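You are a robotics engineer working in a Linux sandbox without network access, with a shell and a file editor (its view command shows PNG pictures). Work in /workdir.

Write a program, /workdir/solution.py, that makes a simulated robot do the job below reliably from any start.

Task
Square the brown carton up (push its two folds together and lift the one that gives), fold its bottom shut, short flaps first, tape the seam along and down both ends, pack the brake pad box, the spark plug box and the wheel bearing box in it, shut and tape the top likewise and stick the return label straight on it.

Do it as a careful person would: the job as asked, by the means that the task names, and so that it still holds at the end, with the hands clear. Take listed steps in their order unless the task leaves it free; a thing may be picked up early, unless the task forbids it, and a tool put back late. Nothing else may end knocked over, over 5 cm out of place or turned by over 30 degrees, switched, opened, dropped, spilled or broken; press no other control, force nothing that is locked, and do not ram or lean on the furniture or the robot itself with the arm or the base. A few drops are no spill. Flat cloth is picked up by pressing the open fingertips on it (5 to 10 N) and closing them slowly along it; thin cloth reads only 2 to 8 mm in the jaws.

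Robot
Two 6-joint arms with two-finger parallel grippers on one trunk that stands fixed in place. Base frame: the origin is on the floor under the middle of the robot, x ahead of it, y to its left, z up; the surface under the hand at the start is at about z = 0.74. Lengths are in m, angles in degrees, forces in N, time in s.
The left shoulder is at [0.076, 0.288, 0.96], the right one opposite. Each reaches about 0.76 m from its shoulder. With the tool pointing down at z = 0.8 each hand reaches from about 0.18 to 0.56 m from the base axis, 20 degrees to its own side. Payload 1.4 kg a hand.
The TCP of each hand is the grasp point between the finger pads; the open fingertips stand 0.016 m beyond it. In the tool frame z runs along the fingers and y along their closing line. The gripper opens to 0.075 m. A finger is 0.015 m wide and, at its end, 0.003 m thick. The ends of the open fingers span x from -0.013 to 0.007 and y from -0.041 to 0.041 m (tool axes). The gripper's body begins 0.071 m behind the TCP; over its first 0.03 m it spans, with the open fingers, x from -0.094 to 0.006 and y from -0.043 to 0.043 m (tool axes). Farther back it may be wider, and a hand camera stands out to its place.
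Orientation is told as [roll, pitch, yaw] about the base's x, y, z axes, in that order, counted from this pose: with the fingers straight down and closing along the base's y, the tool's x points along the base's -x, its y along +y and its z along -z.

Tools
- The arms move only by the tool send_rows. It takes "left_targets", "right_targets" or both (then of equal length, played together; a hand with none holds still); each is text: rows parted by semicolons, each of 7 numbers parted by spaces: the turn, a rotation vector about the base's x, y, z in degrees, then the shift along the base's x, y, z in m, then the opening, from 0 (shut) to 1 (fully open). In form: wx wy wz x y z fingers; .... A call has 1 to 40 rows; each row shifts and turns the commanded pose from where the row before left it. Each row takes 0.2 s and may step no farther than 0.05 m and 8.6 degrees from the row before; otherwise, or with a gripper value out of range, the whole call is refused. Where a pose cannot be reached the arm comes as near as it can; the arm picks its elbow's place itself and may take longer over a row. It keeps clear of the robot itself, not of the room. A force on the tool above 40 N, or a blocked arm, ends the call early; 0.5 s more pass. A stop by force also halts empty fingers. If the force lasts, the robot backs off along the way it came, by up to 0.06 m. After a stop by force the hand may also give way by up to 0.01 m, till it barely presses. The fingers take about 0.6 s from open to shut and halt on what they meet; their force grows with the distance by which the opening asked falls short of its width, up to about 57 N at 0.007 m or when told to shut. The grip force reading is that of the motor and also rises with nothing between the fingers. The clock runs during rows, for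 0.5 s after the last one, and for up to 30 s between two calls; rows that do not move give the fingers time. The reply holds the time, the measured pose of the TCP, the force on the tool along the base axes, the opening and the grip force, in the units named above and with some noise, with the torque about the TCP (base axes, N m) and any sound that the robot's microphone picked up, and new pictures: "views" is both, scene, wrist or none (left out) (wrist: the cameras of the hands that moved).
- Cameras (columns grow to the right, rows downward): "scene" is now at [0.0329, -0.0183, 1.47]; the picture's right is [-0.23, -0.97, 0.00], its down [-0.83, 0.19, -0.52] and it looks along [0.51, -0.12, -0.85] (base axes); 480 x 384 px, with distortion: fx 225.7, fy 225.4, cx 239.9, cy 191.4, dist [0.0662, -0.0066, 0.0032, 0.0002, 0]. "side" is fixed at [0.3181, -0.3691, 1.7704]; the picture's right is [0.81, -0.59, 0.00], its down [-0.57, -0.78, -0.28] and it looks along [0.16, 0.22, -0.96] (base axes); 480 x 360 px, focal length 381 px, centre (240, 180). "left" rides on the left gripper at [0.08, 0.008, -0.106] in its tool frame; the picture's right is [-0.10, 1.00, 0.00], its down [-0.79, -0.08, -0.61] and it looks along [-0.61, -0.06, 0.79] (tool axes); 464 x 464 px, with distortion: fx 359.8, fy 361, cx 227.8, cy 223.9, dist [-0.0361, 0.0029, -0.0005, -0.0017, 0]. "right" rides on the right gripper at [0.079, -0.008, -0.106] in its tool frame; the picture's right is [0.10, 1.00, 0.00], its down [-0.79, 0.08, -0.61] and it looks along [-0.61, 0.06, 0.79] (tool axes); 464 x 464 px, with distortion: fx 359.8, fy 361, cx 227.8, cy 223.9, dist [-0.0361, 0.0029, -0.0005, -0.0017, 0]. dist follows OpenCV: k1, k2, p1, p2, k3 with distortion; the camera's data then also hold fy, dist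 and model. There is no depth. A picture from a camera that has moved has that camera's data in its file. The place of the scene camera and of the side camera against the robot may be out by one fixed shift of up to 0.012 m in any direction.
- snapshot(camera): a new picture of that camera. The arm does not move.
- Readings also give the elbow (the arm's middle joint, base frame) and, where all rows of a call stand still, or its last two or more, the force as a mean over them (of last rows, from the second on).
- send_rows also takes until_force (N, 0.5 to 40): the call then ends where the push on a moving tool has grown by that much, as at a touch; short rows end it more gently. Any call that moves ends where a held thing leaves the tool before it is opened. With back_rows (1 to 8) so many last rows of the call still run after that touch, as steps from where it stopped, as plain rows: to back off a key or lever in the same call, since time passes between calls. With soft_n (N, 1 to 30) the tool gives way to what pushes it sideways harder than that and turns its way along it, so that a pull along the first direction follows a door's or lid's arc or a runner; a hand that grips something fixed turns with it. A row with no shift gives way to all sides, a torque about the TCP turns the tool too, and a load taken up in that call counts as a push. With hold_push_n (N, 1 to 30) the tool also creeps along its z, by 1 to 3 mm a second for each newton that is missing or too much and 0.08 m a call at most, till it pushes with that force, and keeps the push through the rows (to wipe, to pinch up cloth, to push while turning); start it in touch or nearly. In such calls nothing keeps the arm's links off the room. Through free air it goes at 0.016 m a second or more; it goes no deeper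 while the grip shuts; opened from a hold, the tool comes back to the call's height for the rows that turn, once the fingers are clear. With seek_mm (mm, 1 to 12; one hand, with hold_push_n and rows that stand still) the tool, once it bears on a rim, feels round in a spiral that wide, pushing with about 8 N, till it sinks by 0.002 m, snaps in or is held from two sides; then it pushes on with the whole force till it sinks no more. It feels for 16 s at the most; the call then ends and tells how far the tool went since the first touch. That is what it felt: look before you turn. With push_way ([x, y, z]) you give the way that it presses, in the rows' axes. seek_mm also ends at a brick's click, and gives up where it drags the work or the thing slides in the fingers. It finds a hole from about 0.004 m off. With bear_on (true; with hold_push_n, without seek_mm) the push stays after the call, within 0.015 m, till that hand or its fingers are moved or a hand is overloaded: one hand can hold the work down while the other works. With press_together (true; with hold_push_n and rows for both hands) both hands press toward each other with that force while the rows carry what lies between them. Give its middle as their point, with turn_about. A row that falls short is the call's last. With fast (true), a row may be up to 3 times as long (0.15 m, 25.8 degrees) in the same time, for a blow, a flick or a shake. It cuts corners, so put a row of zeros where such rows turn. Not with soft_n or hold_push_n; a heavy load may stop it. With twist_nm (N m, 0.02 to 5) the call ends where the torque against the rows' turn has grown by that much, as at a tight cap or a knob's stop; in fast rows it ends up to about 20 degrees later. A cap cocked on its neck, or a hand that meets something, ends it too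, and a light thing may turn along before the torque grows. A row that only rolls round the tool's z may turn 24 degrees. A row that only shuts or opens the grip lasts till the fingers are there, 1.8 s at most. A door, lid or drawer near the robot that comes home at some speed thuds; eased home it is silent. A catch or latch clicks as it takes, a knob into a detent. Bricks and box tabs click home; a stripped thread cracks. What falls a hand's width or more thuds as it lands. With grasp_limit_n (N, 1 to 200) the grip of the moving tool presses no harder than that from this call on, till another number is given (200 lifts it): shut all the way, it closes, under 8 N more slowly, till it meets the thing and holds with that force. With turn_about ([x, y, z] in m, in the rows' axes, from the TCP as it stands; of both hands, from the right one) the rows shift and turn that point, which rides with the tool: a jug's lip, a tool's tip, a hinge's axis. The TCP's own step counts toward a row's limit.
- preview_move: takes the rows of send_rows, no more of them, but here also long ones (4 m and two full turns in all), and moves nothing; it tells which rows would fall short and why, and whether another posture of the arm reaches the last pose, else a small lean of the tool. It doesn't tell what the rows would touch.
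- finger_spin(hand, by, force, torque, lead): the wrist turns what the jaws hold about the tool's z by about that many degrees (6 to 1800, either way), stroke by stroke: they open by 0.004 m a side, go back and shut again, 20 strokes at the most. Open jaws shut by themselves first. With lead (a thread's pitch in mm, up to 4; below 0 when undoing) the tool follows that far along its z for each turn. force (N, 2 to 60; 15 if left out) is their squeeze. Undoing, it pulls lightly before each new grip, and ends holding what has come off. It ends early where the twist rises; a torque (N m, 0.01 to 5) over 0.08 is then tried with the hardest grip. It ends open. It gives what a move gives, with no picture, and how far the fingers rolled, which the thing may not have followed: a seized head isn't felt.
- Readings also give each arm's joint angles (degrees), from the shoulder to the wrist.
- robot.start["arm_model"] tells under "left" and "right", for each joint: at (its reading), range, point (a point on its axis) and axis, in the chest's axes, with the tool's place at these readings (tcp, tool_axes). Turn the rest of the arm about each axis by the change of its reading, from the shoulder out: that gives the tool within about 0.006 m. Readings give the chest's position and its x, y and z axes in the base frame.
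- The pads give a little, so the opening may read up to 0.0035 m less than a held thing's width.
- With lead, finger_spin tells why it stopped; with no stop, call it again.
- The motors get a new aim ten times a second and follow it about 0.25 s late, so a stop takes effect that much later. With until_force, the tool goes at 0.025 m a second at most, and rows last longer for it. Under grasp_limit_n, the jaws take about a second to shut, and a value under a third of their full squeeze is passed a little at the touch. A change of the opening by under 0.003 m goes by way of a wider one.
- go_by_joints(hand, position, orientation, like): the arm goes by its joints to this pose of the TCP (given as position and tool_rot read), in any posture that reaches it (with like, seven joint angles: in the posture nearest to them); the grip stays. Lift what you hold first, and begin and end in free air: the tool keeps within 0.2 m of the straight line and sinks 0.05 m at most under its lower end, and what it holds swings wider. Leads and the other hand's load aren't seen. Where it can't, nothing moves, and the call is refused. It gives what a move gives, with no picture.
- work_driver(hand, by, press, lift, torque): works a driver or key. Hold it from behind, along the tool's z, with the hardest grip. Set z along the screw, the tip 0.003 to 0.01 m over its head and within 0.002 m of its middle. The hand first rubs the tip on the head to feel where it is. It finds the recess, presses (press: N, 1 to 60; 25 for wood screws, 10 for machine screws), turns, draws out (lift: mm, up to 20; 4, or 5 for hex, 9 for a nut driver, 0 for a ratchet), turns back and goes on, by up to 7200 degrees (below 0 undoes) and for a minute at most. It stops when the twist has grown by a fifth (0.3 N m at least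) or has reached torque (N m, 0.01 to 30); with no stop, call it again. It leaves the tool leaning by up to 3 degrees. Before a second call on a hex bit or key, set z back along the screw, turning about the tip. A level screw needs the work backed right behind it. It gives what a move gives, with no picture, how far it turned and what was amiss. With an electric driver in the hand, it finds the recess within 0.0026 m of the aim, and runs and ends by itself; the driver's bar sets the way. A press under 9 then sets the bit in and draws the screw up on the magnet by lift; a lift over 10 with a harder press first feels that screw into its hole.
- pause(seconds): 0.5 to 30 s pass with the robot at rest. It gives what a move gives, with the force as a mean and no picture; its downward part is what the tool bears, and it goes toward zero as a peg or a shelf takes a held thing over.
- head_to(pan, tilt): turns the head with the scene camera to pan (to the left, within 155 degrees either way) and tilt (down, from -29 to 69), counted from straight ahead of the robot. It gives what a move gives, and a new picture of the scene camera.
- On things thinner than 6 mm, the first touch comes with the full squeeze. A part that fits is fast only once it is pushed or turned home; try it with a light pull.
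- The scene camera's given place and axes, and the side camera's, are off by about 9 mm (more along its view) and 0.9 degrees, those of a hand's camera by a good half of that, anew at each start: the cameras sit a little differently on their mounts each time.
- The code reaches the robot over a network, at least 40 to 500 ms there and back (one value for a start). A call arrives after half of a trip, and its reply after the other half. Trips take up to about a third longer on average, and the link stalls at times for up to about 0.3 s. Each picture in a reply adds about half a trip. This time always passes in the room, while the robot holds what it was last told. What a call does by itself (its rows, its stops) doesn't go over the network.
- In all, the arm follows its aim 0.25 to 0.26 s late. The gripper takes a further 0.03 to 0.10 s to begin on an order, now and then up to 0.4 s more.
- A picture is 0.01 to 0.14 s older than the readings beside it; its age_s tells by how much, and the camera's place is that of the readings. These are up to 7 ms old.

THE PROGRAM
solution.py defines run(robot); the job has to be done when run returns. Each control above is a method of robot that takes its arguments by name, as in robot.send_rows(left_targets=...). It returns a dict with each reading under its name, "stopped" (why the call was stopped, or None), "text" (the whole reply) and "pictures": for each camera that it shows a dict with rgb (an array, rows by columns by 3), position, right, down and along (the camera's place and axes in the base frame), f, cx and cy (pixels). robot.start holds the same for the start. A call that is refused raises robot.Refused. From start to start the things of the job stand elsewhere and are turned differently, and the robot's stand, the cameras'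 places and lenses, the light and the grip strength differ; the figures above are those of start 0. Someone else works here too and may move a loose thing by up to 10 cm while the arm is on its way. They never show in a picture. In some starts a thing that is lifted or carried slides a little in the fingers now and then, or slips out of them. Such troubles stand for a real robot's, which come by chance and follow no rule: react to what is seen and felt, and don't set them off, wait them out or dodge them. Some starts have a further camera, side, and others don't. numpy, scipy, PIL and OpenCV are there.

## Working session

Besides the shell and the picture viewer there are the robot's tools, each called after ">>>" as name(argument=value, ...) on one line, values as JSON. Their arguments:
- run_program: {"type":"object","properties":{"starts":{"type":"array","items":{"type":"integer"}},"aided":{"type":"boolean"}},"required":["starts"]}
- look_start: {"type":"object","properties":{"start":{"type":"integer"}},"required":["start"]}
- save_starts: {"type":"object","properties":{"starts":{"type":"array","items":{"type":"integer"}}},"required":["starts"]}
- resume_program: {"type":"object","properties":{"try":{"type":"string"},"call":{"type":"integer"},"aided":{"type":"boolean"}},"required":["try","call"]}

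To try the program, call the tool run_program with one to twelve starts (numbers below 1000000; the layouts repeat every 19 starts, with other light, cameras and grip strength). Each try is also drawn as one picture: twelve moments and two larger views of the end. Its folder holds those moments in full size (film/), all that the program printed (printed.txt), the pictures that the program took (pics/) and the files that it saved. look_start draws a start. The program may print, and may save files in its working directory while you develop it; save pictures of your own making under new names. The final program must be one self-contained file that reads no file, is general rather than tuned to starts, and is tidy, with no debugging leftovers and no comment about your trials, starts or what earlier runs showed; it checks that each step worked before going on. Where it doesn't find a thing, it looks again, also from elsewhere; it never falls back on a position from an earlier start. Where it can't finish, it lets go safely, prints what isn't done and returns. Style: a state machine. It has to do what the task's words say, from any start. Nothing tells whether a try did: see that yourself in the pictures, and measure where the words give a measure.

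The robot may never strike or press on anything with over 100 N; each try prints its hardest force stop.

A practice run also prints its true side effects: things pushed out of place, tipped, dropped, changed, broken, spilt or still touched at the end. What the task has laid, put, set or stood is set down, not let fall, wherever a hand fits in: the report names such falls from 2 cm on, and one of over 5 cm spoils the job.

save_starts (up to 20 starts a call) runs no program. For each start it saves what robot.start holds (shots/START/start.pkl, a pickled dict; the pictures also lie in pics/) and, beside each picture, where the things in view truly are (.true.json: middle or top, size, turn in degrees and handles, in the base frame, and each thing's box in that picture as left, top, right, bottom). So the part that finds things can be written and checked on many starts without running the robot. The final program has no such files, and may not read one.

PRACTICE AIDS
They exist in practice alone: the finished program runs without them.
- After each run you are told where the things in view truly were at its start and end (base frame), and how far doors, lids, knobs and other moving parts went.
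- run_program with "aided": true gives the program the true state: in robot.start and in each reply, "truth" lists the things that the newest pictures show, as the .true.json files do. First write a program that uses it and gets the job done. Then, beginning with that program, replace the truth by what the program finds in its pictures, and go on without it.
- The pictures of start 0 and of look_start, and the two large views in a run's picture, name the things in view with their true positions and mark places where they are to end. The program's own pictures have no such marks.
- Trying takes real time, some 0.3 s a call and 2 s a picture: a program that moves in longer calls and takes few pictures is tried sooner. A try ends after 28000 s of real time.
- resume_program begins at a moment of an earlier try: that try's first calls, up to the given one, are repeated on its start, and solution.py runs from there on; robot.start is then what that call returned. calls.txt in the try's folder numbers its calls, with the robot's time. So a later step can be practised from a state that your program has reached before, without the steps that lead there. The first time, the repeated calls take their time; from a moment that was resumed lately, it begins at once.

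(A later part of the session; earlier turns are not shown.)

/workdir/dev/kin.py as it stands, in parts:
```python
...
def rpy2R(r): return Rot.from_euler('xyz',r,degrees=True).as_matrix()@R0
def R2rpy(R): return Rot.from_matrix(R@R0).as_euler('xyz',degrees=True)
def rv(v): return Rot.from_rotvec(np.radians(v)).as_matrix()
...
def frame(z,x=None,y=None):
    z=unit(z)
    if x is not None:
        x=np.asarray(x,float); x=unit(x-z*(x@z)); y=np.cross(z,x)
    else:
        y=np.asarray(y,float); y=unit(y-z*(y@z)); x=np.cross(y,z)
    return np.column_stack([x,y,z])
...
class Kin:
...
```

```bash
cd /workdir; cat > dev/x0.py <<'EOF'
np.set_printoptions(precision=4,suppress=True,linewidth=200)
def rows(p0,Ra,p1,Rb,g,step=0.04,turn=7):
    w=np.degrees(Rot.from_matrix(Rb@Ra.T).as_rotvec()); d=np.array(p1)-p0
    n=max(1,int(np.ceil(max(np.linalg.norm(d)/step,np.linalg.norm(w)/turn))))
    return ';'.join([' '.join('%.5f'%v for v in [*(w/n),*(d/n),g])]*n)
def run(robot):
    r=robot.start
    print(r['text']); print(r.keys()); print(r.get('truth'))
    print([a for a in dir(robot) if not a.startswith('_')])
    for i in range(3):
        r=robot.send_rows(right_targets='0 0 0 0 0 0 1'); print(r['t'],r['right_position'],r['right_tool_rot'],r['right_ft_force'])
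    for i in range(3):
      for s in (1,-1):
        r=robot.send_rows(right_targets=';'.join(['0 0 0 %f 0 0 1'%(0.025*s)]*4)); print(r['t'],r['right_position'],r['right_tool_rot'],r['right_ft_force'])
    print(r['text'])
    def go(h,p,R,g=1,views='none'):
        nonlocal r
        r=robot.send_rows(**{h+'_targets':rows(np.array(r[h+'_position']),rpy2R(r[h+'_tool_rot']),p,R,g)},views=views)
        print(r['t'],r['stopped'],np.array(p),r[h+'_position'],R2rpy(R),r[h+'_tool_rot'],r[h+'_joint angles'],r[h+'_ft_force'])
    go('right',[0.42,-0.60,0.90],rpy2R([0,0,-30]),views='both')
    print(r['text'])
    go('right',[0.44,-0.62,0.86],rpy2R([0,30,-30]),views='wrist')
    go('right',[0.52,-0.66,0.86],rpy2R([0,10,-30]),views='wrist')
    go('right',[0.48,-0.52,0.86],rpy2R([0,0,-90]),views='wrist')
    go('right',[0.55,-0.56,0.84],rpy2R([0,-20,-70]),views='wrist')
    go('right',[0.50,-0.30,0.95],rpy2R([0,-30,0]),views='wrist')
    go('right',[0.60,-0.33,0.93],rpy2R([0,-30,0]),views='wrist')
    go('right',[0.60,-0.2,0.93],rpy2R([0,-30,0]),views='wrist')
    go('right',[0.15,-0.55,1.0],rpy2R([0,0,-60]))
    r=robot.head_to(pan=-15,tilt=55); print(r['text']); print(r.get('truth'))
    print(robot.preview_move(right_targets='0 0 0 0.8 0 0 1'))
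    print(robot.snapshot(camera='side')['text'])
EOF
cat dev/kin.py dev/x0.py > solution.py
```

```text
(no output)
```

>>> run_program(starts=[3], aided=true)

```text
start 3: the program ran to its end; ended at 30 s after 21 calls; force stops 0; side effects: none; picture: runs/002_start3/film.png
truly, at the start (base frame, m): brown carton middle [0.46, -0.21, 0.742], turned -90.0 degrees; brake pad box middle [0.412, 0.026, 0.757], turned -8.0 degrees; brown carton inside top [0.415, -0.21, 0.828], turned -90.0 degrees; spark plug box middle [0.346, 0.133, 0.753], turned 139.0 degrees; wheel bearing box middle [0.501, 0.193, 0.752], turned 81.0 degrees; return label middle [0.585, 0.04, 0.815], turned -90.0 degrees; brown carton front bottom flap middle [0.366, -0.21, 0.742], turned to 0.0 degrees (shut 90.0, open 0.0); brown carton left bottom flap middle [0.37, -0.175, 0.749], turned to 0.0 degrees (shut 90.0, open 0.0); brown carton back bottom flap middle [0.366, -0.38, 0.752], turned to 0.0 degrees (shut 90.0, open 0.0); brown carton left wall middle [0.46, -0.175, 0.749], turned to 2.0 degrees (shut 90.0, open 0.0); brown carton back wall middle [0.46, -0.38, 0.752], turned to 178.0 degrees (shut 90.0, open 0.0); brown carton front top flap middle [0.554, -0.21, 0.742], turned to 0.0 degrees (shut 90.0, open 0.0); brown carton left top flap middle [0.55, -0.175, 0.749], turned to 0.0 degrees (shut 90.0, open 0.0); brown carton back top flap middle [0.554, -0.38, 0.752], turned to 0.0 degrees (shut 90.0, open 0.0); red tape gun middle [0.484, -0.631, 0.769], turned 10.0 degrees; label feeder middle [0.611, 0.04, 0.777], turned -90.0 degrees
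truly, at the end (base frame, m): brake pad box middle [0.412, 0.026, 0.757], turned -8.0 degrees; brown carton inside top [0.415, -0.21, 0.828], turned -90.0 degrees; spark plug box middle [0.346, 0.133, 0.753], turned 139.0 degrees; wheel bearing box middle [0.501, 0.193, 0.752], turned 81.0 degrees; return label middle [0.585, 0.04, 0.815], turned -90.0 degrees; brown carton back bottom flap middle [0.366, -0.38, 0.752], turned to 0.0 degrees (shut 90.0, open 0.0); red tape gun middle [0.484, -0.631, 0.769], turned 10.0 degrees; brown carton back wall middle [0.46, -0.38, 0.752], turned to 178.0 degrees (shut 90.0, open 0.0)
truly, parts that move: brown carton front bottom flap turns from 90 (shut) to 0 (open) degrees: 0 at the start, 0 to 0 on the way, 0 at the end; brown carton left bottom flap turns from 90 (shut) to 0 (open) degrees: 0 at the start, 0 to 0 on the way, 0 at the end; brown carton back bottom flap turns from 90 (shut) to 0 (open) degrees: 0 at the start, 0 to 0 on the way, 0 at the end; brown carton left wall turns from 90 (shut) to 0 (open) degrees: 2 at the start, 2 to 2 on the way, 2 at the end; brown carton back wall turns from 90 (shut) to 0 (open) degrees: 178 at the start, 178 to 178 on the way, 178 at the end; brown carton front top flap turns from 90 (shut) to 0 (open) degrees: 0 at the start, 0 to 0 on the way, 0 at the end; brown carton left top flap turns from 90 (shut) to 0 (open) degrees: 0 at the start, 0 to 0 on the way, 0 at the end; brown carton back top flap turns from 90 (shut) to 0 (open) degrees: 0 at the start, 0 to 0 on the way, 0 at the end
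0.752], 'size': [0.054, 0.054, 0.024], 'yaw': 81.0, 'tilt': 0, 'foot_top_z': [0.74, 0.764]}, {'name': 'return label', 'centre': [0.585, 0.04, 0.815], 'size': [0.076, 0.114, 0.0], 'yaw': -90.0, 'tilt': 0, 'foot_top_z': [0.814, 0.816]}, {'name': 'brown carton back bottom flap', 'centre': [0.366, -0.38, 0.752], 'handles': [[0.331, -0.419, 0.752]], 'moves': 'turns', 'axis': [0.0, -1.0, 0.0], 'pivot': [0.409, -0.38, 0.752], 'now': 0.0, 'shut_open': [90.0, 0.0]}, {'name': 'red tape gun', 'centre': [0.484, -0.631, 0.769], 'size': [0.307, 0.125, 0.058], 'yaw': 10.0, 'tilt': 0, 'foot_top_z': [0.74, 0.798], 'handles': [[0.395, -0.664, 0.769]]}, {'name': 'brown carton back wall', 'centre': [0.46, -0.38, 0.752], 'moves': 'turns', 'axis': [-1.0, 0.0, 0.0], 'pivot': [0.46, -0.5, 0.75], 'now': 178.0, 'shut_open': [90.0, 0.0]}]
{'stopped': None, 'text': 'right hand would fall short: row 1 (row 1: joint 4 at its end (1 is at the shoulder); short by 0.637 m and 0.0 degrees; no clear posture reaches the last pose from here)', 'right hand would fall short': 'row 1 (row 1: joint 4 at its end (1 is at the shoulder); short by 0.637 m and 0.0 degrees; no clear posture reaches the last pose from here)', 'truth': [{'name': 'brake pad box', 'centre': [0.412, 0.026, 0.757], 'size': [0.105, 0.054, 0.034], 'yaw': -8.0, 'tilt': 0, 'foot_top_z': [0.74, 0.774]}, {'name': 'brown carton inside', 'top': [0.415, -0.21, 0.828], 'size': [0.228, 0.158], 'yaw': -90.0}, {'name': 'spark plug box', 'centre': [0.346, 0.133, 0.753], 'size': [0.09, 0.048, 0.026], 'yaw': 139.0, 'tilt': 0, 'foot_top_z': [0.74, 0.766]}, {'name': 'wheel bearing box', 'centre': [0.501, 0.193, 0.752], 'size': [0.054, 0.054, 0.024], 'yaw': 81.0, 'tilt': 0, 'foot_top_z': [0.74, 0.764]}, {'name': 'return label', 'centre': [0.585, 0.04, 0.815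], 'size': [0.076, 0.114, 0.0], 'yaw': -90.0, 'tilt': 0, 'foot_top_z': [0.814, 0.816]}, {'name': 'brown carton back bottom flap', 'centre': [0.366, -0.38, 0.752], 'handles': [[0.331, -0.419, 0.752]], 'moves': 'turns', 'axis': [0.0, -1.0, 0.0], 'pivot': [0.409, -0.38, 0.752], 'now': 0.0, 'shut_open': [90.0, 0.0]}, {'name': 'red tape gun', 'centre': [0.484, -0.631, 0.769], 'size': [0.307, 0.125, 0.058], 'yaw': 10.0, 'tilt': 0, 'foot_top_z': [0.74, 0.798], 'handles': [[0.395, -0.664, 0.769]]}, {'name': 'brown carton back wall', 'centre': [0.46, -0.38, 0.752], 'moves': 'turns', 'axis': [-1.0, 0.0, 0.0], 'pivot': [0.46, -0.5, 0.75], 'now': 178.0, 'shut_open': [90.0, 0.0]}], 'pictures': {}}
taken
```

```bash
cd /workdir; ls -R runs | head -70; grep -v "^\[{'name" runs/002_start3/printed.txt | cut -c1-260 | grep -v -E "^(left|right|chest|head)"; cat runs/002_start3/calls.txt | cut -c1-150 | head -8
```

```text
runs:
002_start3

runs/002_start3:
calls.txt
film
film.png
pics
printed.txt
solution.py

runs/002_start3/film:
00_0s.png
01_5s.png
02_5s.png
03_11s.png
04_13s.png
05_13s.png
06_19s.png
07_19s.png
08_25s.png
09_30s.png
10_30s.png
11_30s.png

runs/002_start3/pics:
000_left.json
000_left.png
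000_right.json
000_right.png
000_scene.json
000_scene.png
000_side.json
000_side.png
012_right.json
012_right.png
012_scene.json
012_scene.png
013_right.json
013_right.png
014_right.json
014_right.png
015_right.json
015_right.png
016_right.json
016_right.png
018_right.json
018_right.png
019_right.json
019_right.png
020_right.json
020_right.png
023_scene.json
023_scene.png
025_side.json
025_side.png
t: 0.0
dict_keys(['stopped', 'text', 't', 'left_position', 'left_tool_rot', 'left_ft_force', 'left_ft_torque', 'left_opening', 'left_gripper_force', 'left_joint angles', 'left_elbow', 'right_position', 'right_tool_rot', 'right_ft_force', 'right_ft_torque', 'right_ope
['Refused', 'start']
0.8 [0.3743, -0.2655, 0.9541] [0.5, 0.1, 0.1] [0.0, -0.6, 1.1]
1.6 [0.3743, -0.2655, 0.9541] [0.5, 0.1, 0.1] [-0.6, 0.5, 0.2]
2.4 [0.3743, -0.2655, 0.9541] [0.5, 0.1, 0.1] [-0.1, 0.3, -0.6]
3.9 [0.4786, -0.2626, 0.9542] [0.7, -2.1, -0.1] [-3.0, 0.4, -1.1]
5.3 [0.3758, -0.2656, 0.9515] [0.4, 1.8, 0.3] [1.7, -0.5, 0.9]
6.7 [0.4795, -0.2603, 0.9539] [0.7, -1.9, 0.0] [-3.0, 0.4, -1.7]
8.1 [0.3739, -0.2671, 0.9491] [0.4, 2.0, 0.3] [1.6, -0.2, 0.4]
9.6 [0.4775, -0.2625, 0.9572] [0.7, -2.0, 0.0] [-3.9, -0.6, -1.0]
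11.0 [0.37, -0.2669, 0.9496] [0.4, 2.0, 0.3] [2.8, 0.1, 1.6]
t: 11.0
13.4 None [ 0.42 -0.6   0.9 ] [0.4237, -0.6026, 0.9076] [  0.   0. -30.] [-0.6, -5.0, -30.4] [-39.0, 61.1, 0.0, 28.1, 85.7, 89.8, -8.5] [-2.6, 1.1, -0.7]
t: 13.4
14.3 None [ 0.44 -0.62  0.86] [0.4198, -0.5995, 0.91] [  0.  30. -30.] [-0.4, -3.9, -30.5] [-39.0, 61.1, 0.0, 27.7, 87.2, 89.8, -8.6] [-0.7, 1.6, -0.6]
15.2 None [ 0.52 -0.66  0.86] [0.4199, -0.5995, 0.9099] [  0.  10. -30.] [-0.4, -3.9, -30.4] [-39.0, 61.1, 0.0, 27.7, 87.2, 89.8, -8.6] [-1.6, 0.9, 0.1]
17.7 None [ 0.48 -0.52  0.86] [0.4731, -0.5188, 0.8409] [  0.   0. -90.] [-1.8, 2.3, -88.0] [-32.7, 60.8, 0.0, 45.1, 76.8, 89.2, 55.3] [3.2, -1.8, 0.0]
19.4 None [ 0.55 -0.56  0.84] [0.5563, -0.5566, 0.8649] [  0. -20. -70.] [4.6, -20.5, -73.5] [-27.0, 71.8, 0.0, 17.3, 73.1, 101.4, 43.8] [-0.1, 0.4, 0.4]
22.3 None [ 0.5  -0.3   0.95] [0.5011, -0.3023, 0.9291] [  0. -30.   0.] [-1.5, -29.1, 0.1] [0.3, 21.0, 0.0, 93.3, 36.6, 91.6, 0.2] [2.0, 0.1, 0.4]
23.5 None [ 0.6  -0.33  0.93] [0.6045, -0.3268, 0.9448] [  0. -30.   0.] [-1.1, -33.4, 1.2] [-2.9, 42.4, 0.0, 58.1, 46.2, 88.8, -3.5] [-3.4, 0.4, -1.3]
25.0 None [ 0.6  -0.2   0.93] [0.5952, -0.1998, 0.9304] [  0. -30.   0.] [1.4, -29.3, 1.6] [10.9, 47.3, 0.0, 51.3, 52.2, 93.2, 8.2] [-4.9, -1.2, -1.9]
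28.7 None [ 0.15 -0.55  1.  ] [0.1542, -0.5522, 0.9895] [  0.   0. -60.] [-1.0, 0.4, -62.0] [-67.9, 9.2, 0.0, 92.6, 78.6, 91.1, -5.9] [-0.5, 1.1, -0.2]
t: 29.9
{'stopped': None, 'text': 'right hand would fall short: row 1 (row 1: joint 4 at its end (1 is at the shoulder); short by 0.637 m and 0.0 degrees; no clear posture reaches the last pose from here)', 'right hand would fall short': 'row 1 (row 1: joint 4 at its 
taken
1 0.8 s send_rows
2 1.6 s send_rows
3 2.4 s send_rows
4 3.9 s send_rows
5 5.3 s send_rows
6 6.7 s send_rows
7 8.1 s send_rows
8 9.6 s send_rows
```

View /workdir/runs/002_start3/film.png

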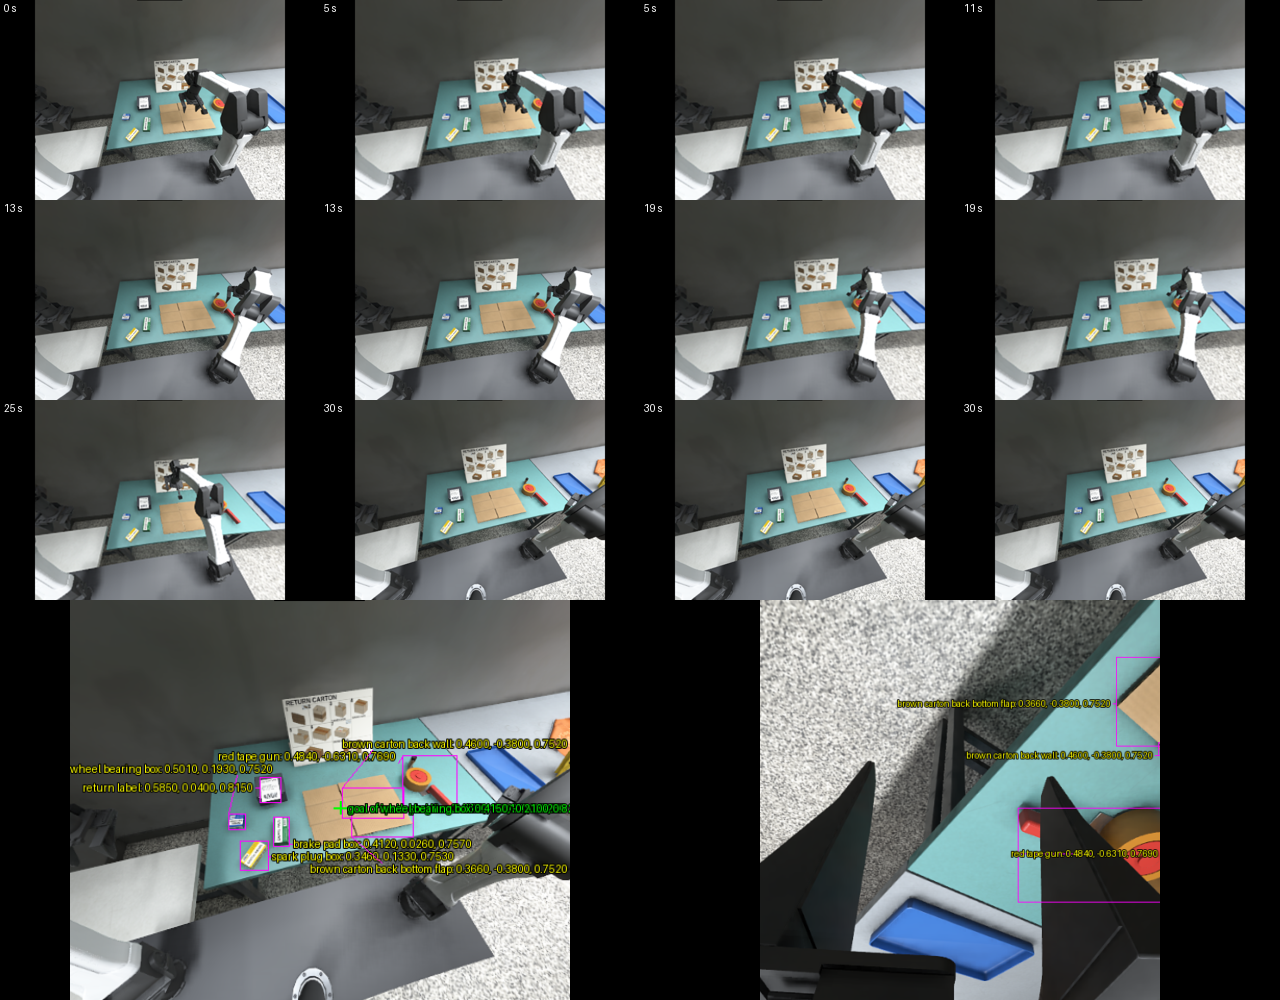

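```bash
cd /workdir; cat > dev/mont.py <<'EOF'
import sys,glob,os
from PIL import Image,ImageDraw
# usage: mont.py cols scale [crop=l,t,r,b] [rot] files...
a=sys.argv[1:]; cols=int(a[0]); sc=float(a[1]); crop=None; rot=False; fs=[]
for x in a[2:]:
    if x.startswith('crop='): crop=tuple(map(int,x[5:].split(',')))
    elif x=='rot': rot=True
    else: fs.append(x)
ims=[]
for f in fs:
    m=Image.open(f).convert('RGB')
    if rot and ('left' in f or 'right' in f): m=m.rotate(180)
    if crop: m=m.crop(crop)
    m=m.resize((int(m.width*sc),int(m.height*sc)),Image.LANCZOS)
    ImageDraw.Draw(m).text((3,3),os.path.basename(f)[:-4],fill=(255,255,0)); ims.append(m)
w=max(m.width for m in ims); h=max(m.height for m in ims)
W=Image.new('RGB',(w*min(cols,len(ims)),h*((len(ims)+cols-1)//cols)))
for i,m in enumerate(ims): W.paste(m,((i%cols)*w,(i//cols)*h))
W.save('/workdir/v/a.png'); print(W.size)
EOF
P=runs/002_start3/pics; python3 dev/mont.py 3 1.3 rot $P/012_right.png $P/015_right.png $P/016_right.png $P/018_right.png $P/019_right.png $P/020_right.png
```

```text
(1809, 1206)
```

View /workdir/v/a.png

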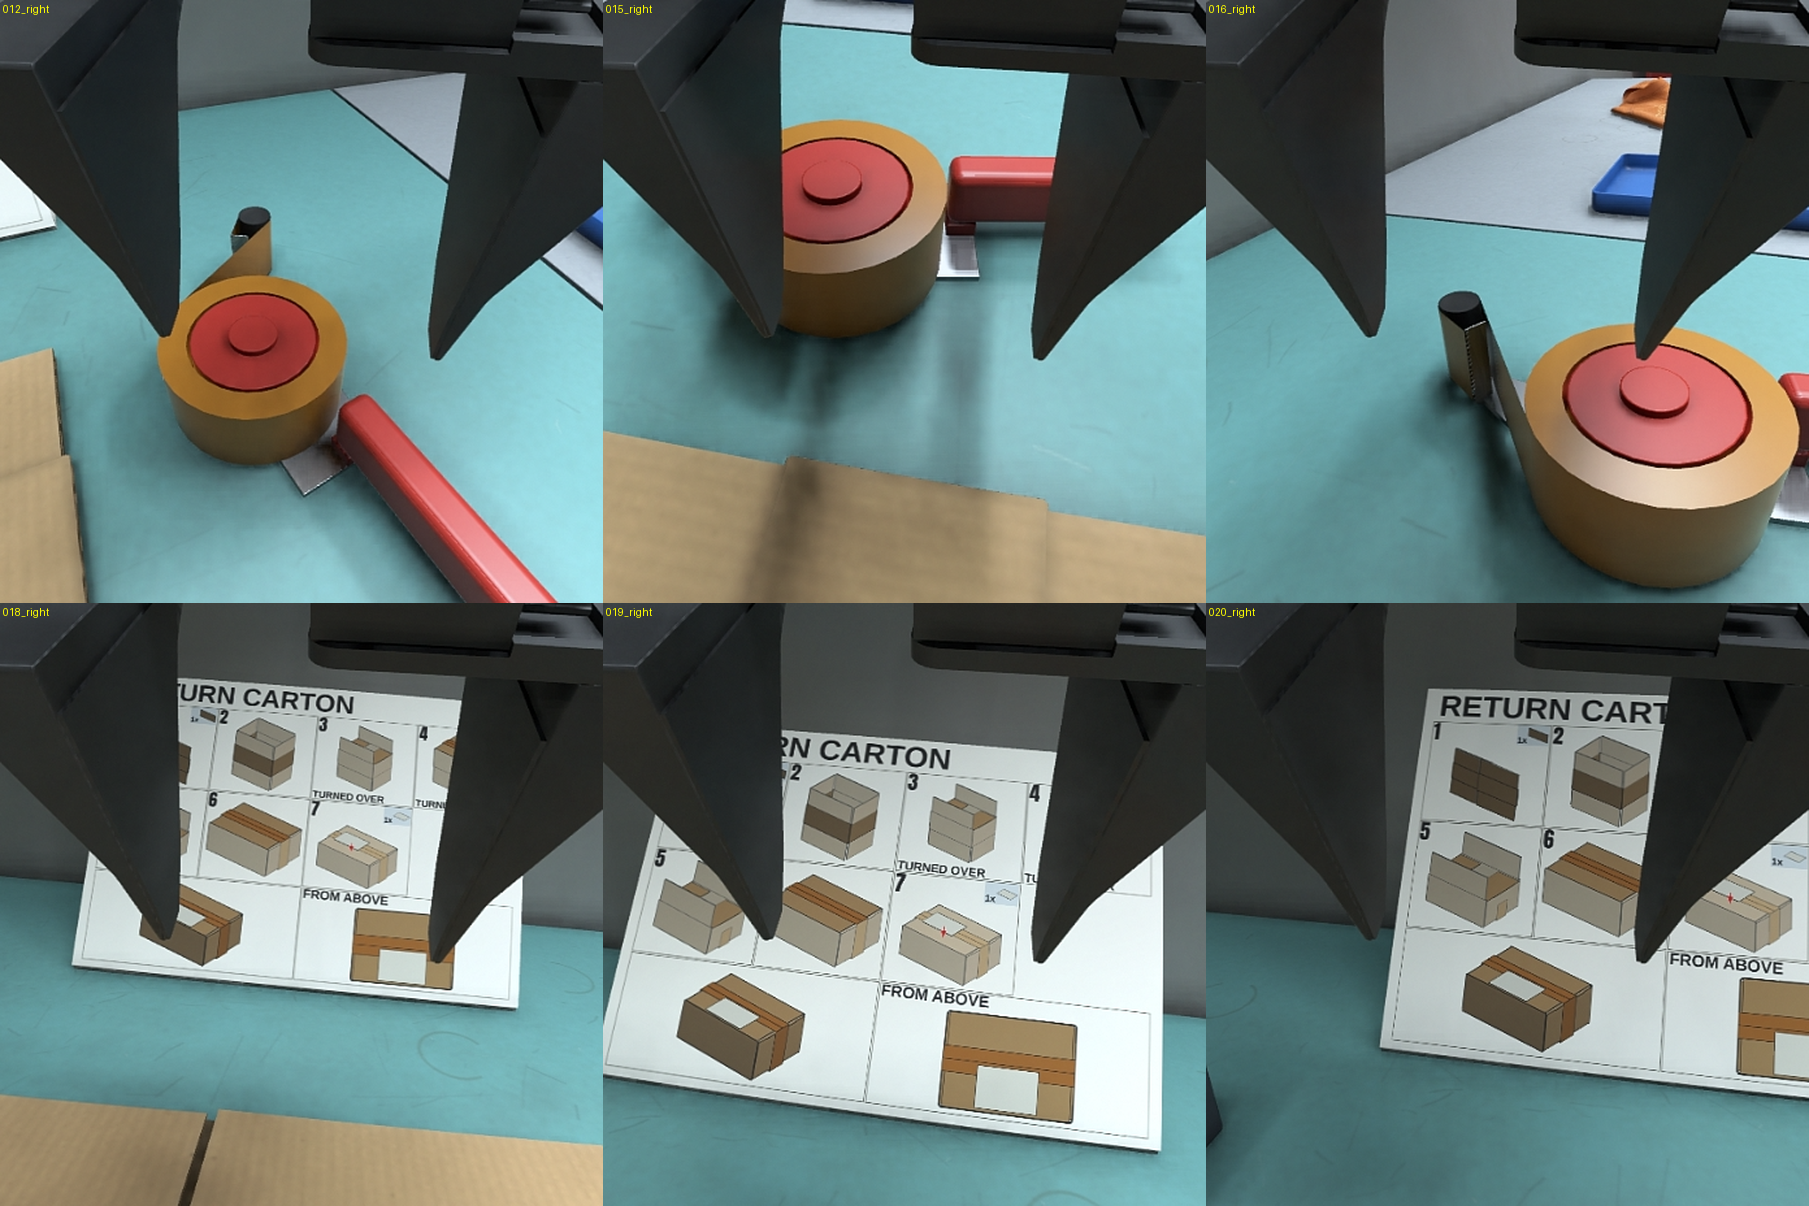

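```bash
cd /workdir; cat > dev/lib.py <<'EOF'
import pickle, sys
np.set_printoptions(precision=4,suppress=True,linewidth=200)
Z=np.array([0,0,1.]); X=np.array([1.,0,0]); Y=np.array([0,1.,0])
BASE={'left':np.array([0.06,0.3,0.96]),'right':np.array([0.06,-0.3,0.96])}
def A(*v): return np.array(v,float)
class Bot:
    def __init__(s,robot,state=None):
        s.robot=robot; s.r=robot.start; s.log=[]; s.n=0
        s.kin={h:Kin(ARM[h]) for h in BASE}
        s.cmd={h:s.pose(h) for h in BASE}; s.g={h:1.0 for h in BASE}
        if state:
            s.cmd={h:(np.array(state[h][0]),rpy2R(state[h][1])) for h in BASE}; s.g={h:state[h][2] for h in BASE}; s.n=state['n']
    def state(s):
        d={h:([round(float(v),5) for v in s.cmd[h][0]],[round(float(v),3) for v in R2rpy(s.cmd[h][1])],s.g[h]) for h in BASE}; d['n']=s.n
        return d
    def pose(s,h): return np.array(s.r[h+'_position']),rpy2R(s.r[h+'_tool_rot'])
    def q(s,h): return np.array(s.r[h+'_joint angles'])[[0,1,3,4,5,6]]
    def F(s,h): return np.array(s.r[h+'_ft_force'])
    def call(s,name,**k):
        r=getattr(s.robot,name)(**k); s.n+=1
        if 'left_position' in r: s.r=r
        s.last=r
        return r
    def rec(s,name):
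        s.log.append(dict(n=s.n,name=name,state=s.state(),r={k:v for k,v in s.last.items() if k!='pictures'},pics={c:{a:b for a,b in p.items() if a!='rgb'} for c,p in s.last['pictures'].items()}))
        pickle.dump(s.log,open('log.pkl','wb'))
        for c,p in s.last['pictures'].items(): cv2.imwrite('c%03d_%s.png'%(s.n,c),np.ascontiguousarray(p['rgb'][:,:,::-1]))
    def show(s,hs):
        o='#%d t%.0f'%(s.n,s.r['t'])
        for h in hs:
            p,R=s.pose(h); o+=' %s p%s e%s %s F%s o%.4f g%.0f'%(h[0],np.round(p,3),np.round((p-s.cmd[h][0])*1000).astype(int),np.round(np.degrees(Rot.from_matrix(R@s.cmd[h][1].T).as_rotvec())).astype(int),np.round(s.F(h)).astype(int),s.r[h+'_opening'],s.r[h+'_gripper_force'])
        ex={k:v for k,v in s.r.items() if not k.startswith(('left_','right_','chest','head')) and k not in('t','text','pictures','truth') and v}
        print(o,ex or '')
    def move(s,left=None,right=None,step=0.03,turn=7,hold=0,**kw):
        """each: a pose (p,R[,g]) or a list of them; lists are of equal length"""
        W={h:([w] if isinstance(w,tuple) else list(w)) for h,w in(('left',left),('right',right)) if w is not None}
        rows={h:[] for h in W}; cur={h:s.cmd[h] for h in W}; g=dict(s.g)
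        for i in range(max(map(len,W.values()))):
            D={};n=1
            for h in W:
                w=W[h][min(i,len(W[h])-1)]
                p=cur[h][0] if w[0] is None else np.array(w[0],float); R=cur[h][1] if w[1] is None else w[1]
                D[h]=(np.degrees(Rot.from_matrix(R@cur[h][1].T).as_rotvec()),p-cur[h][0]); cur[h]=(p,R)
                if len(w)>2: g[h]=w[2]
                n=max(n,int(np.ceil(max(np.linalg.norm(D[h][0])/turn,np.linalg.norm(D[h][1])/step))))
            for h in W: rows[h]+=[np.r_[D[h][0]/n,D[h][1]/n,g[h]]]*n
        for h in W: rows[h]+=[np.r_[np.zeros(6),g[h]]]*hold
        N=len(rows[h]); views=kw.pop('views','none')
        for a in range(0,N,40):
            r=s.call('send_rows',**{h+'_targets':';'.join(' '.join('%.5f'%v for v in x) for x in rows[h][a:a+40]) for h in W},views=views if a+40>=N else 'none',**kw)
            bad=r['stopped'] or any('short' in k for k in r)
            for h in W:
                for x in rows[h][a:a+40]: s.cmd[h]=(s.cmd[h][0]+x[3:6],rv(x[:3])@s.cmd[h][1]); s.g[h]=float(x[6])
            s.show(W)
            if bad or 'hold_push_n' in kw or 'soft_n' in kw:
                for h in W: s.cmd[h]=s.pose(h)
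            s.rec('move')
            if bad: return False
        return True
    def jump(s,h,p,R,like=None):
        k={} if like is None else dict(like=[*like[:2],0,*like[2:]])
        s.call('go_by_joints',hand=h,position=[float(v) for v in p],orientation=[float(v) for v in R2rpy(R)],**k); s.cmd[h]=(np.array(p,float),R); s.show([h]); s.rec('jump')
    def settle(s,h,p,R,n=1,**kw):
        for _ in range(n):
            pm,Rm=s.pose(h); s.move(**{h:(s.cmd[h][0]+p-pm,R@Rm.T@s.cmd[h][1])},**kw)
    def grip(s,h,g,**kw): s.move(**{h:(None,None,g)},**kw)
    def snap(s,*cams):
        for c in cams: s.call('snapshot',camera=c); s.rec('snap')
        return s.last['pictures'][c]
    def pause(s,t): s.call('pause',seconds=t); s.rec('pause')
    def head(s,pan,tilt): s.call('head_to',pan=pan,tilt=tilt); s.rec('head')
    def truth(s): return {t['name']:t for t in s.last.get('truth') or []}
    def carton(s):
        T=s.truth(); o=[]
        for n,t in T.items():
            if 'now' in t: o.append('%s %.0f'%(''.join(w[0] for w in n.split()[2:]),t['now']))
            elif n in('brown carton','red tape gun') or ('tape' in n or 'strip' in n): o.append('%s c%s yaw%s tilt%s'%(n,t.get('centre'),t.get('yaw'),t.get('tilt')))
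            elif 'inside' in n: o.append('in%s'%t['top'])
        print('   T:',', '.join(o))
def radial(h,p,tilt,spin=0):
    """tool leaning outward from the arm's base by tilt; spin about the tool's z"""
    a=math.degrees(math.atan2(p[1]-BASE[h][1],p[0]-BASE[h][0]))
    return rv([0,0,a])@rpy2R([0,-tilt,0])@rv([0,0,spin])
EOF
python3 - <<'EOF'
import pickle,sys
sys.path.insert(0,'/workdir/dev')
d=pickle.load(open('/workdir/shots/0/start.pkl','rb'))
open('/workdir/dev/kin.py','a').write('ARM=%r\n'%d['arm_model'])
EOF
cat > dev/mk.sh <<'EOF'
#!/bin/bash
cd /workdir; cat dev/kin.py dev/lib.py "$@" > solution.py; python3 -c "import ast;ast.parse(open('solution.py').read())"
EOF
chmod +x dev/mk.sh
cat > dev/last.sh <<'EOF'
#!/bin/bash
ls -d /workdir/runs/* | tail -n ${1:-1} | head -1
EOF
chmod +x dev/last.sh
cat > dev/x1.py <<'EOF'
def run(robot):
    b=Bot(robot)
    # gun head close-ups
    for p,t,sp in [((0.60,-0.60,0.83),35,0),((0.63,-0.63,0.82),45,30),((0.60,-0.55,0.80),40,60),((0.58,-0.68,0.81),40,-50),((0.66,-0.66,0.86),50,0)]:
        p=A(*p); R=radial('right',p,t,sp)
        b.move(right=[(A(*b.cmd['right'][0][:2],0.9),None),(A(*p[:2],0.9),R),(p,R)],views='wrist')
    b.move(right=(A(0.5,-0.5,0.93),radial('right',A(0.5,-0.5,0),30)))
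    # look at the right gripper with the left camera
    pr=A(0.40,-0.12,0.95)
    b.jump('right',pr,rpy2R([0,0,0]))
    cam=lambda look: frame(rv([0,0,0])@look,x=-Z)
    R=frame([0.1,-1,-0.55],x=-Z); b.jump('left',A(0.38,0.12,0.98),R); b.snap('left')
    b.move(right=(pr,rpy2R([0,0,90]))); b.snap('left')
    b.move(right=(pr,rpy2R([0,0,90]),0)); b.snap('left','right')
    b.move(right=(pr,rpy2R([0,0,0]),0)); b.snap('left')
    b.move(right=(pr,rpy2R([0,0,-70]),1)); b.snap('left')
    print(b.state())
EOF
dev/mk.sh dev/x1.py
```

```text
(no output)
```

>>> run_program(starts=[3])

```text
start 3: the program ran to its end; ended at 25 s after 18 calls; force stops 0; side effects: none; picture: runs/003_start3/film.png
truly, at the start (base frame, m): brown carton middle [0.46, -0.21, 0.742], turned -90.0 degrees; brake pad box middle [0.412, 0.026, 0.757], turned -8.0 degrees; brown carton inside top [0.415, -0.21, 0.828], turned -90.0 degrees; spark plug box middle [0.346, 0.133, 0.753], turned 139.0 degrees; wheel bearing box middle [0.501, 0.193, 0.752], turned 81.0 degrees; return label middle [0.585, 0.04, 0.815], turned -90.0 degrees; brown carton front bottom flap middle [0.366, -0.21, 0.742], turned to 0.0 degrees (shut 90.0, open 0.0); brown carton left bottom flap middle [0.37, -0.175, 0.749], turned to 0.0 degrees (shut 90.0, open 0.0); brown carton back bottom flap middle [0.366, -0.38, 0.752], turned to 0.0 degrees (shut 90.0, open 0.0); brown carton left wall middle [0.46, -0.175, 0.749], turned to 2.0 degrees (shut 90.0, open 0.0); brown carton back wall middle [0.46, -0.38, 0.752], turned to 178.0 degrees (shut 90.0, open 0.0); brown carton front top flap middle [0.554, -0.21, 0.742], turned to 0.0 degrees (shut 90.0, open 0.0); brown carton left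 top flap middle [0.55, -0.175, 0.749], turned to 0.0 degrees (shut 90.0, open 0.0); brown carton back top flap middle [0.554, -0.38, 0.752], turned to 0.0 degrees (shut 90.0, open 0.0); red tape gun middle [0.484, -0.631, 0.769], turned 10.0 degrees; label feeder middle [0.611, 0.04, 0.777], turned -90.0 degrees
truly, at the end (base frame, m): brown carton middle [0.46, -0.21, 0.742], turned -90.0 degrees; brake pad box middle [0.412, 0.026, 0.757], turned -8.0 degrees; brown carton inside top [0.415, -0.21, 0.828], turned -90.0 degrees; spark plug box middle [0.346, 0.133, 0.753], turned 139.0 degrees; wheel bearing box middle [0.501, 0.193, 0.752], turned 81.0 degrees; return label middle [0.585, 0.04, 0.815], turned -90.0 degrees; brown carton left bottom flap middle [0.37, -0.175, 0.749], turned to 0.0 degrees (shut 90.0, open 0.0); brown carton left wall middle [0.46, -0.175, 0.749], turned to 2.0 degrees (shut 90.0, open 0.0); brown carton front bottom flap middle [0.366, -0.21, 0.742], turned to 0.0 degrees (shut 90.0, open 0.0); brown carton left top flap middle [0.55, -0.175, 0.749], turned to 0.0 degrees (shut 90.0, open 0.0); brown carton front top flap middle [0.554, -0.21, 0.742], turned to 0.0 degrees (shut 90.0, open 0.0); label feeder middle [0.611, 0.04, 0.777], turned -90.0 degrees; brown carton back bottom flap middle [0.366, -0.38, 0.752], turned to 0.0 degrees (shut 90.0, open 0.0); brown carton back wall middle [0.46, -0.38, 0.752], turned to 178.0 degrees (shut 90.0, open 0.0); brown carton back top flap middle [0.554, -0.38, 0.752], turned to 0.0 degrees (shut 90.0, open 0.0)
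truly, parts that move: brown carton front bottom flap turns from 90 (shut) to 0 (open) degrees: 0 at the start, 0 to 0 on the way, 0 at the end; brown carton left bottom flap turns from 90 (shut) to 0 (open) degrees: 0 at the start, 0 to 0 on the way, 0 at the end; brown carton back bottom flap turns from 90 (shut) to 0 (open) degrees: 0 at the start, 0 to 0 on the way, 0 at the end; brown carton left wall turns from 90 (shut) to 0 (open) degrees: 2 at the start, 2 to 2 on the way, 2 at the end; brown carton back wall turns from 90 (shut) to 0 (open) degrees: 178 at the start, 178 to 178 on the way, 178 at the end; brown carton front top flap turns from 90 (shut) to 0 (open) degrees: 0 at the start, 0 to 0 on the way, 0 at the end; brown carton left top flap turns from 90 (shut) to 0 (open) degrees: 0 at the start, 0 to 0 on the way, 0 at the end; brown carton back top flap turns from 90 (shut) to 0 (open) degrees: 0 at the start, 0 to 0 on the way, 0 at the end
#1 t4 r p[ 0.6   -0.599  0.913] e[ 0  1 83] [-2 -2  1] F[-2  1  0] o0.0749 g0 {'right hand out of reach, approached as far as the arm can': 'row 16 (row 16: the arm is stretched; short by 0.006 m and 1.0 degrees)', "right joints allow a turn about the tool's z of": [120.0, -120.0]}
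#2 t5 r p[ 0.595 -0.595  0.913] e[-35  35  93] [-13  18  24] F[-2  1  0] o0.0749 g0 {'right hand out of reach, approached as far as the arm can': 'row 1 (row 1: the arm is stretched; short by 0.019 m and 0.0 degrees)', "right joints allow a turn about the tool's z of": [120.0, -120.0]}
#3 t6 r p[ 0.595 -0.596  0.918] e[ -5 -46 118] [-32  20  44] F[-1  1  0] o0.0749 g0 {'right hand out of reach, approached as far as the arm can': 'row 1 (row 1: the arm is stretched; short by 0.024 m and 0.0 degrees)', "right joints allow a turn about the tool's z of": [120.0, -120.0]}
#4 t7 r p[ 0.594 -0.594  0.926] e[ 13  86 116] [ 27 -14 -32] F[0 0 0] o0.0749 g0 {'right hand out of reach, approached as far as the arm can': 'row 1 (row 1: the arm is stretched; short by 0.017 m and 0.0 degrees)', "right joints allow a turn about the tool's z of": [20.0, -20.0]}
#5 t8 r p[ 0.592 -0.594  0.927] e[-68  67  67] [ 6 12  2] F[0 0 2] o0.0749 g0 {'right hand out of reach, approached as far as the arm can': 'row 1 (row 1: the arm is stretched; short by 0.021 m and 0.0 degrees)', "right joints allow a turn about the tool's z of": [20.0, -20.0]}
#6 t10 r p[ 0.435 -0.439  0.982] e[-65  61  52] [ 6 13  2] F[2 0 1] o0.0749 g0 {"right joints allow a turn about the tool's z of": [120.0, -120.0]}
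#7 t11 r p[ 0.398 -0.115  0.951] e[-2  5  1] [ 1 -1  2] F[-2  0 -2] o0.0749 g0 
#8 t12 l p[0.377 0.127 0.971] e[-3  7 -9] [3 4 2] F[ 2 -1  1] o0.0749 g0 
#10 t16 r p[ 0.399 -0.121  0.944] e[-1 -1 -6] [-1  1 -2] F[3 2 1] o0.0749 g0 {"right joints allow a turn about the tool's z of": [180.0, -60.0]}
#12 t18 r p[ 0.401 -0.121  0.943] e[ 1 -1 -7] [ 0  1 -1] F[3 2 1] o0.0002 g43 {"right joints allow a turn about the tool's z of": [180.0, -60.0]}
#15 t21 r p[ 0.4   -0.118  0.952] e[0 2 2] [0 0 2] F[1 0 1] o0.0002 g42 {"right joints allow a turn about the tool's z of": [90.0, -150.0]}
#17 t24 r p[ 0.398 -0.118  0.944] e[-2  2 -5] [0 1 2] F[3 1 0] o0.0749 g0 {"right joints allow a turn about the tool's z of": [20.0, -220.0]}
{'left': ([0.38, 0.12, 0.98], [0.0, -61.309, -84.289], 1.0), 'right': ([0.4, -0.12, 0.95], [0.0, 0.0, -70.0], 1.0), 'n': 18}
```

```bash
cd /workdir; P=$(dev/last.sh); ls $P; python3 dev/mont.py 3 1.1 rot $P/c009_left.png $P/c011_left.png $P/c013_left.png $P/c014_right.png $P/c016_left.png $P/c018_left.png
```

```text
c001_right.png
c002_right.png
c003_right.png
c004_right.png
c005_right.png
c009_left.png
c011_left.png
c013_left.png
c014_right.png
c016_left.png
c018_left.png
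calls.txt
film
film.png
log.pkl
pics
printed.txt
solution.py
(1530, 1020)
```

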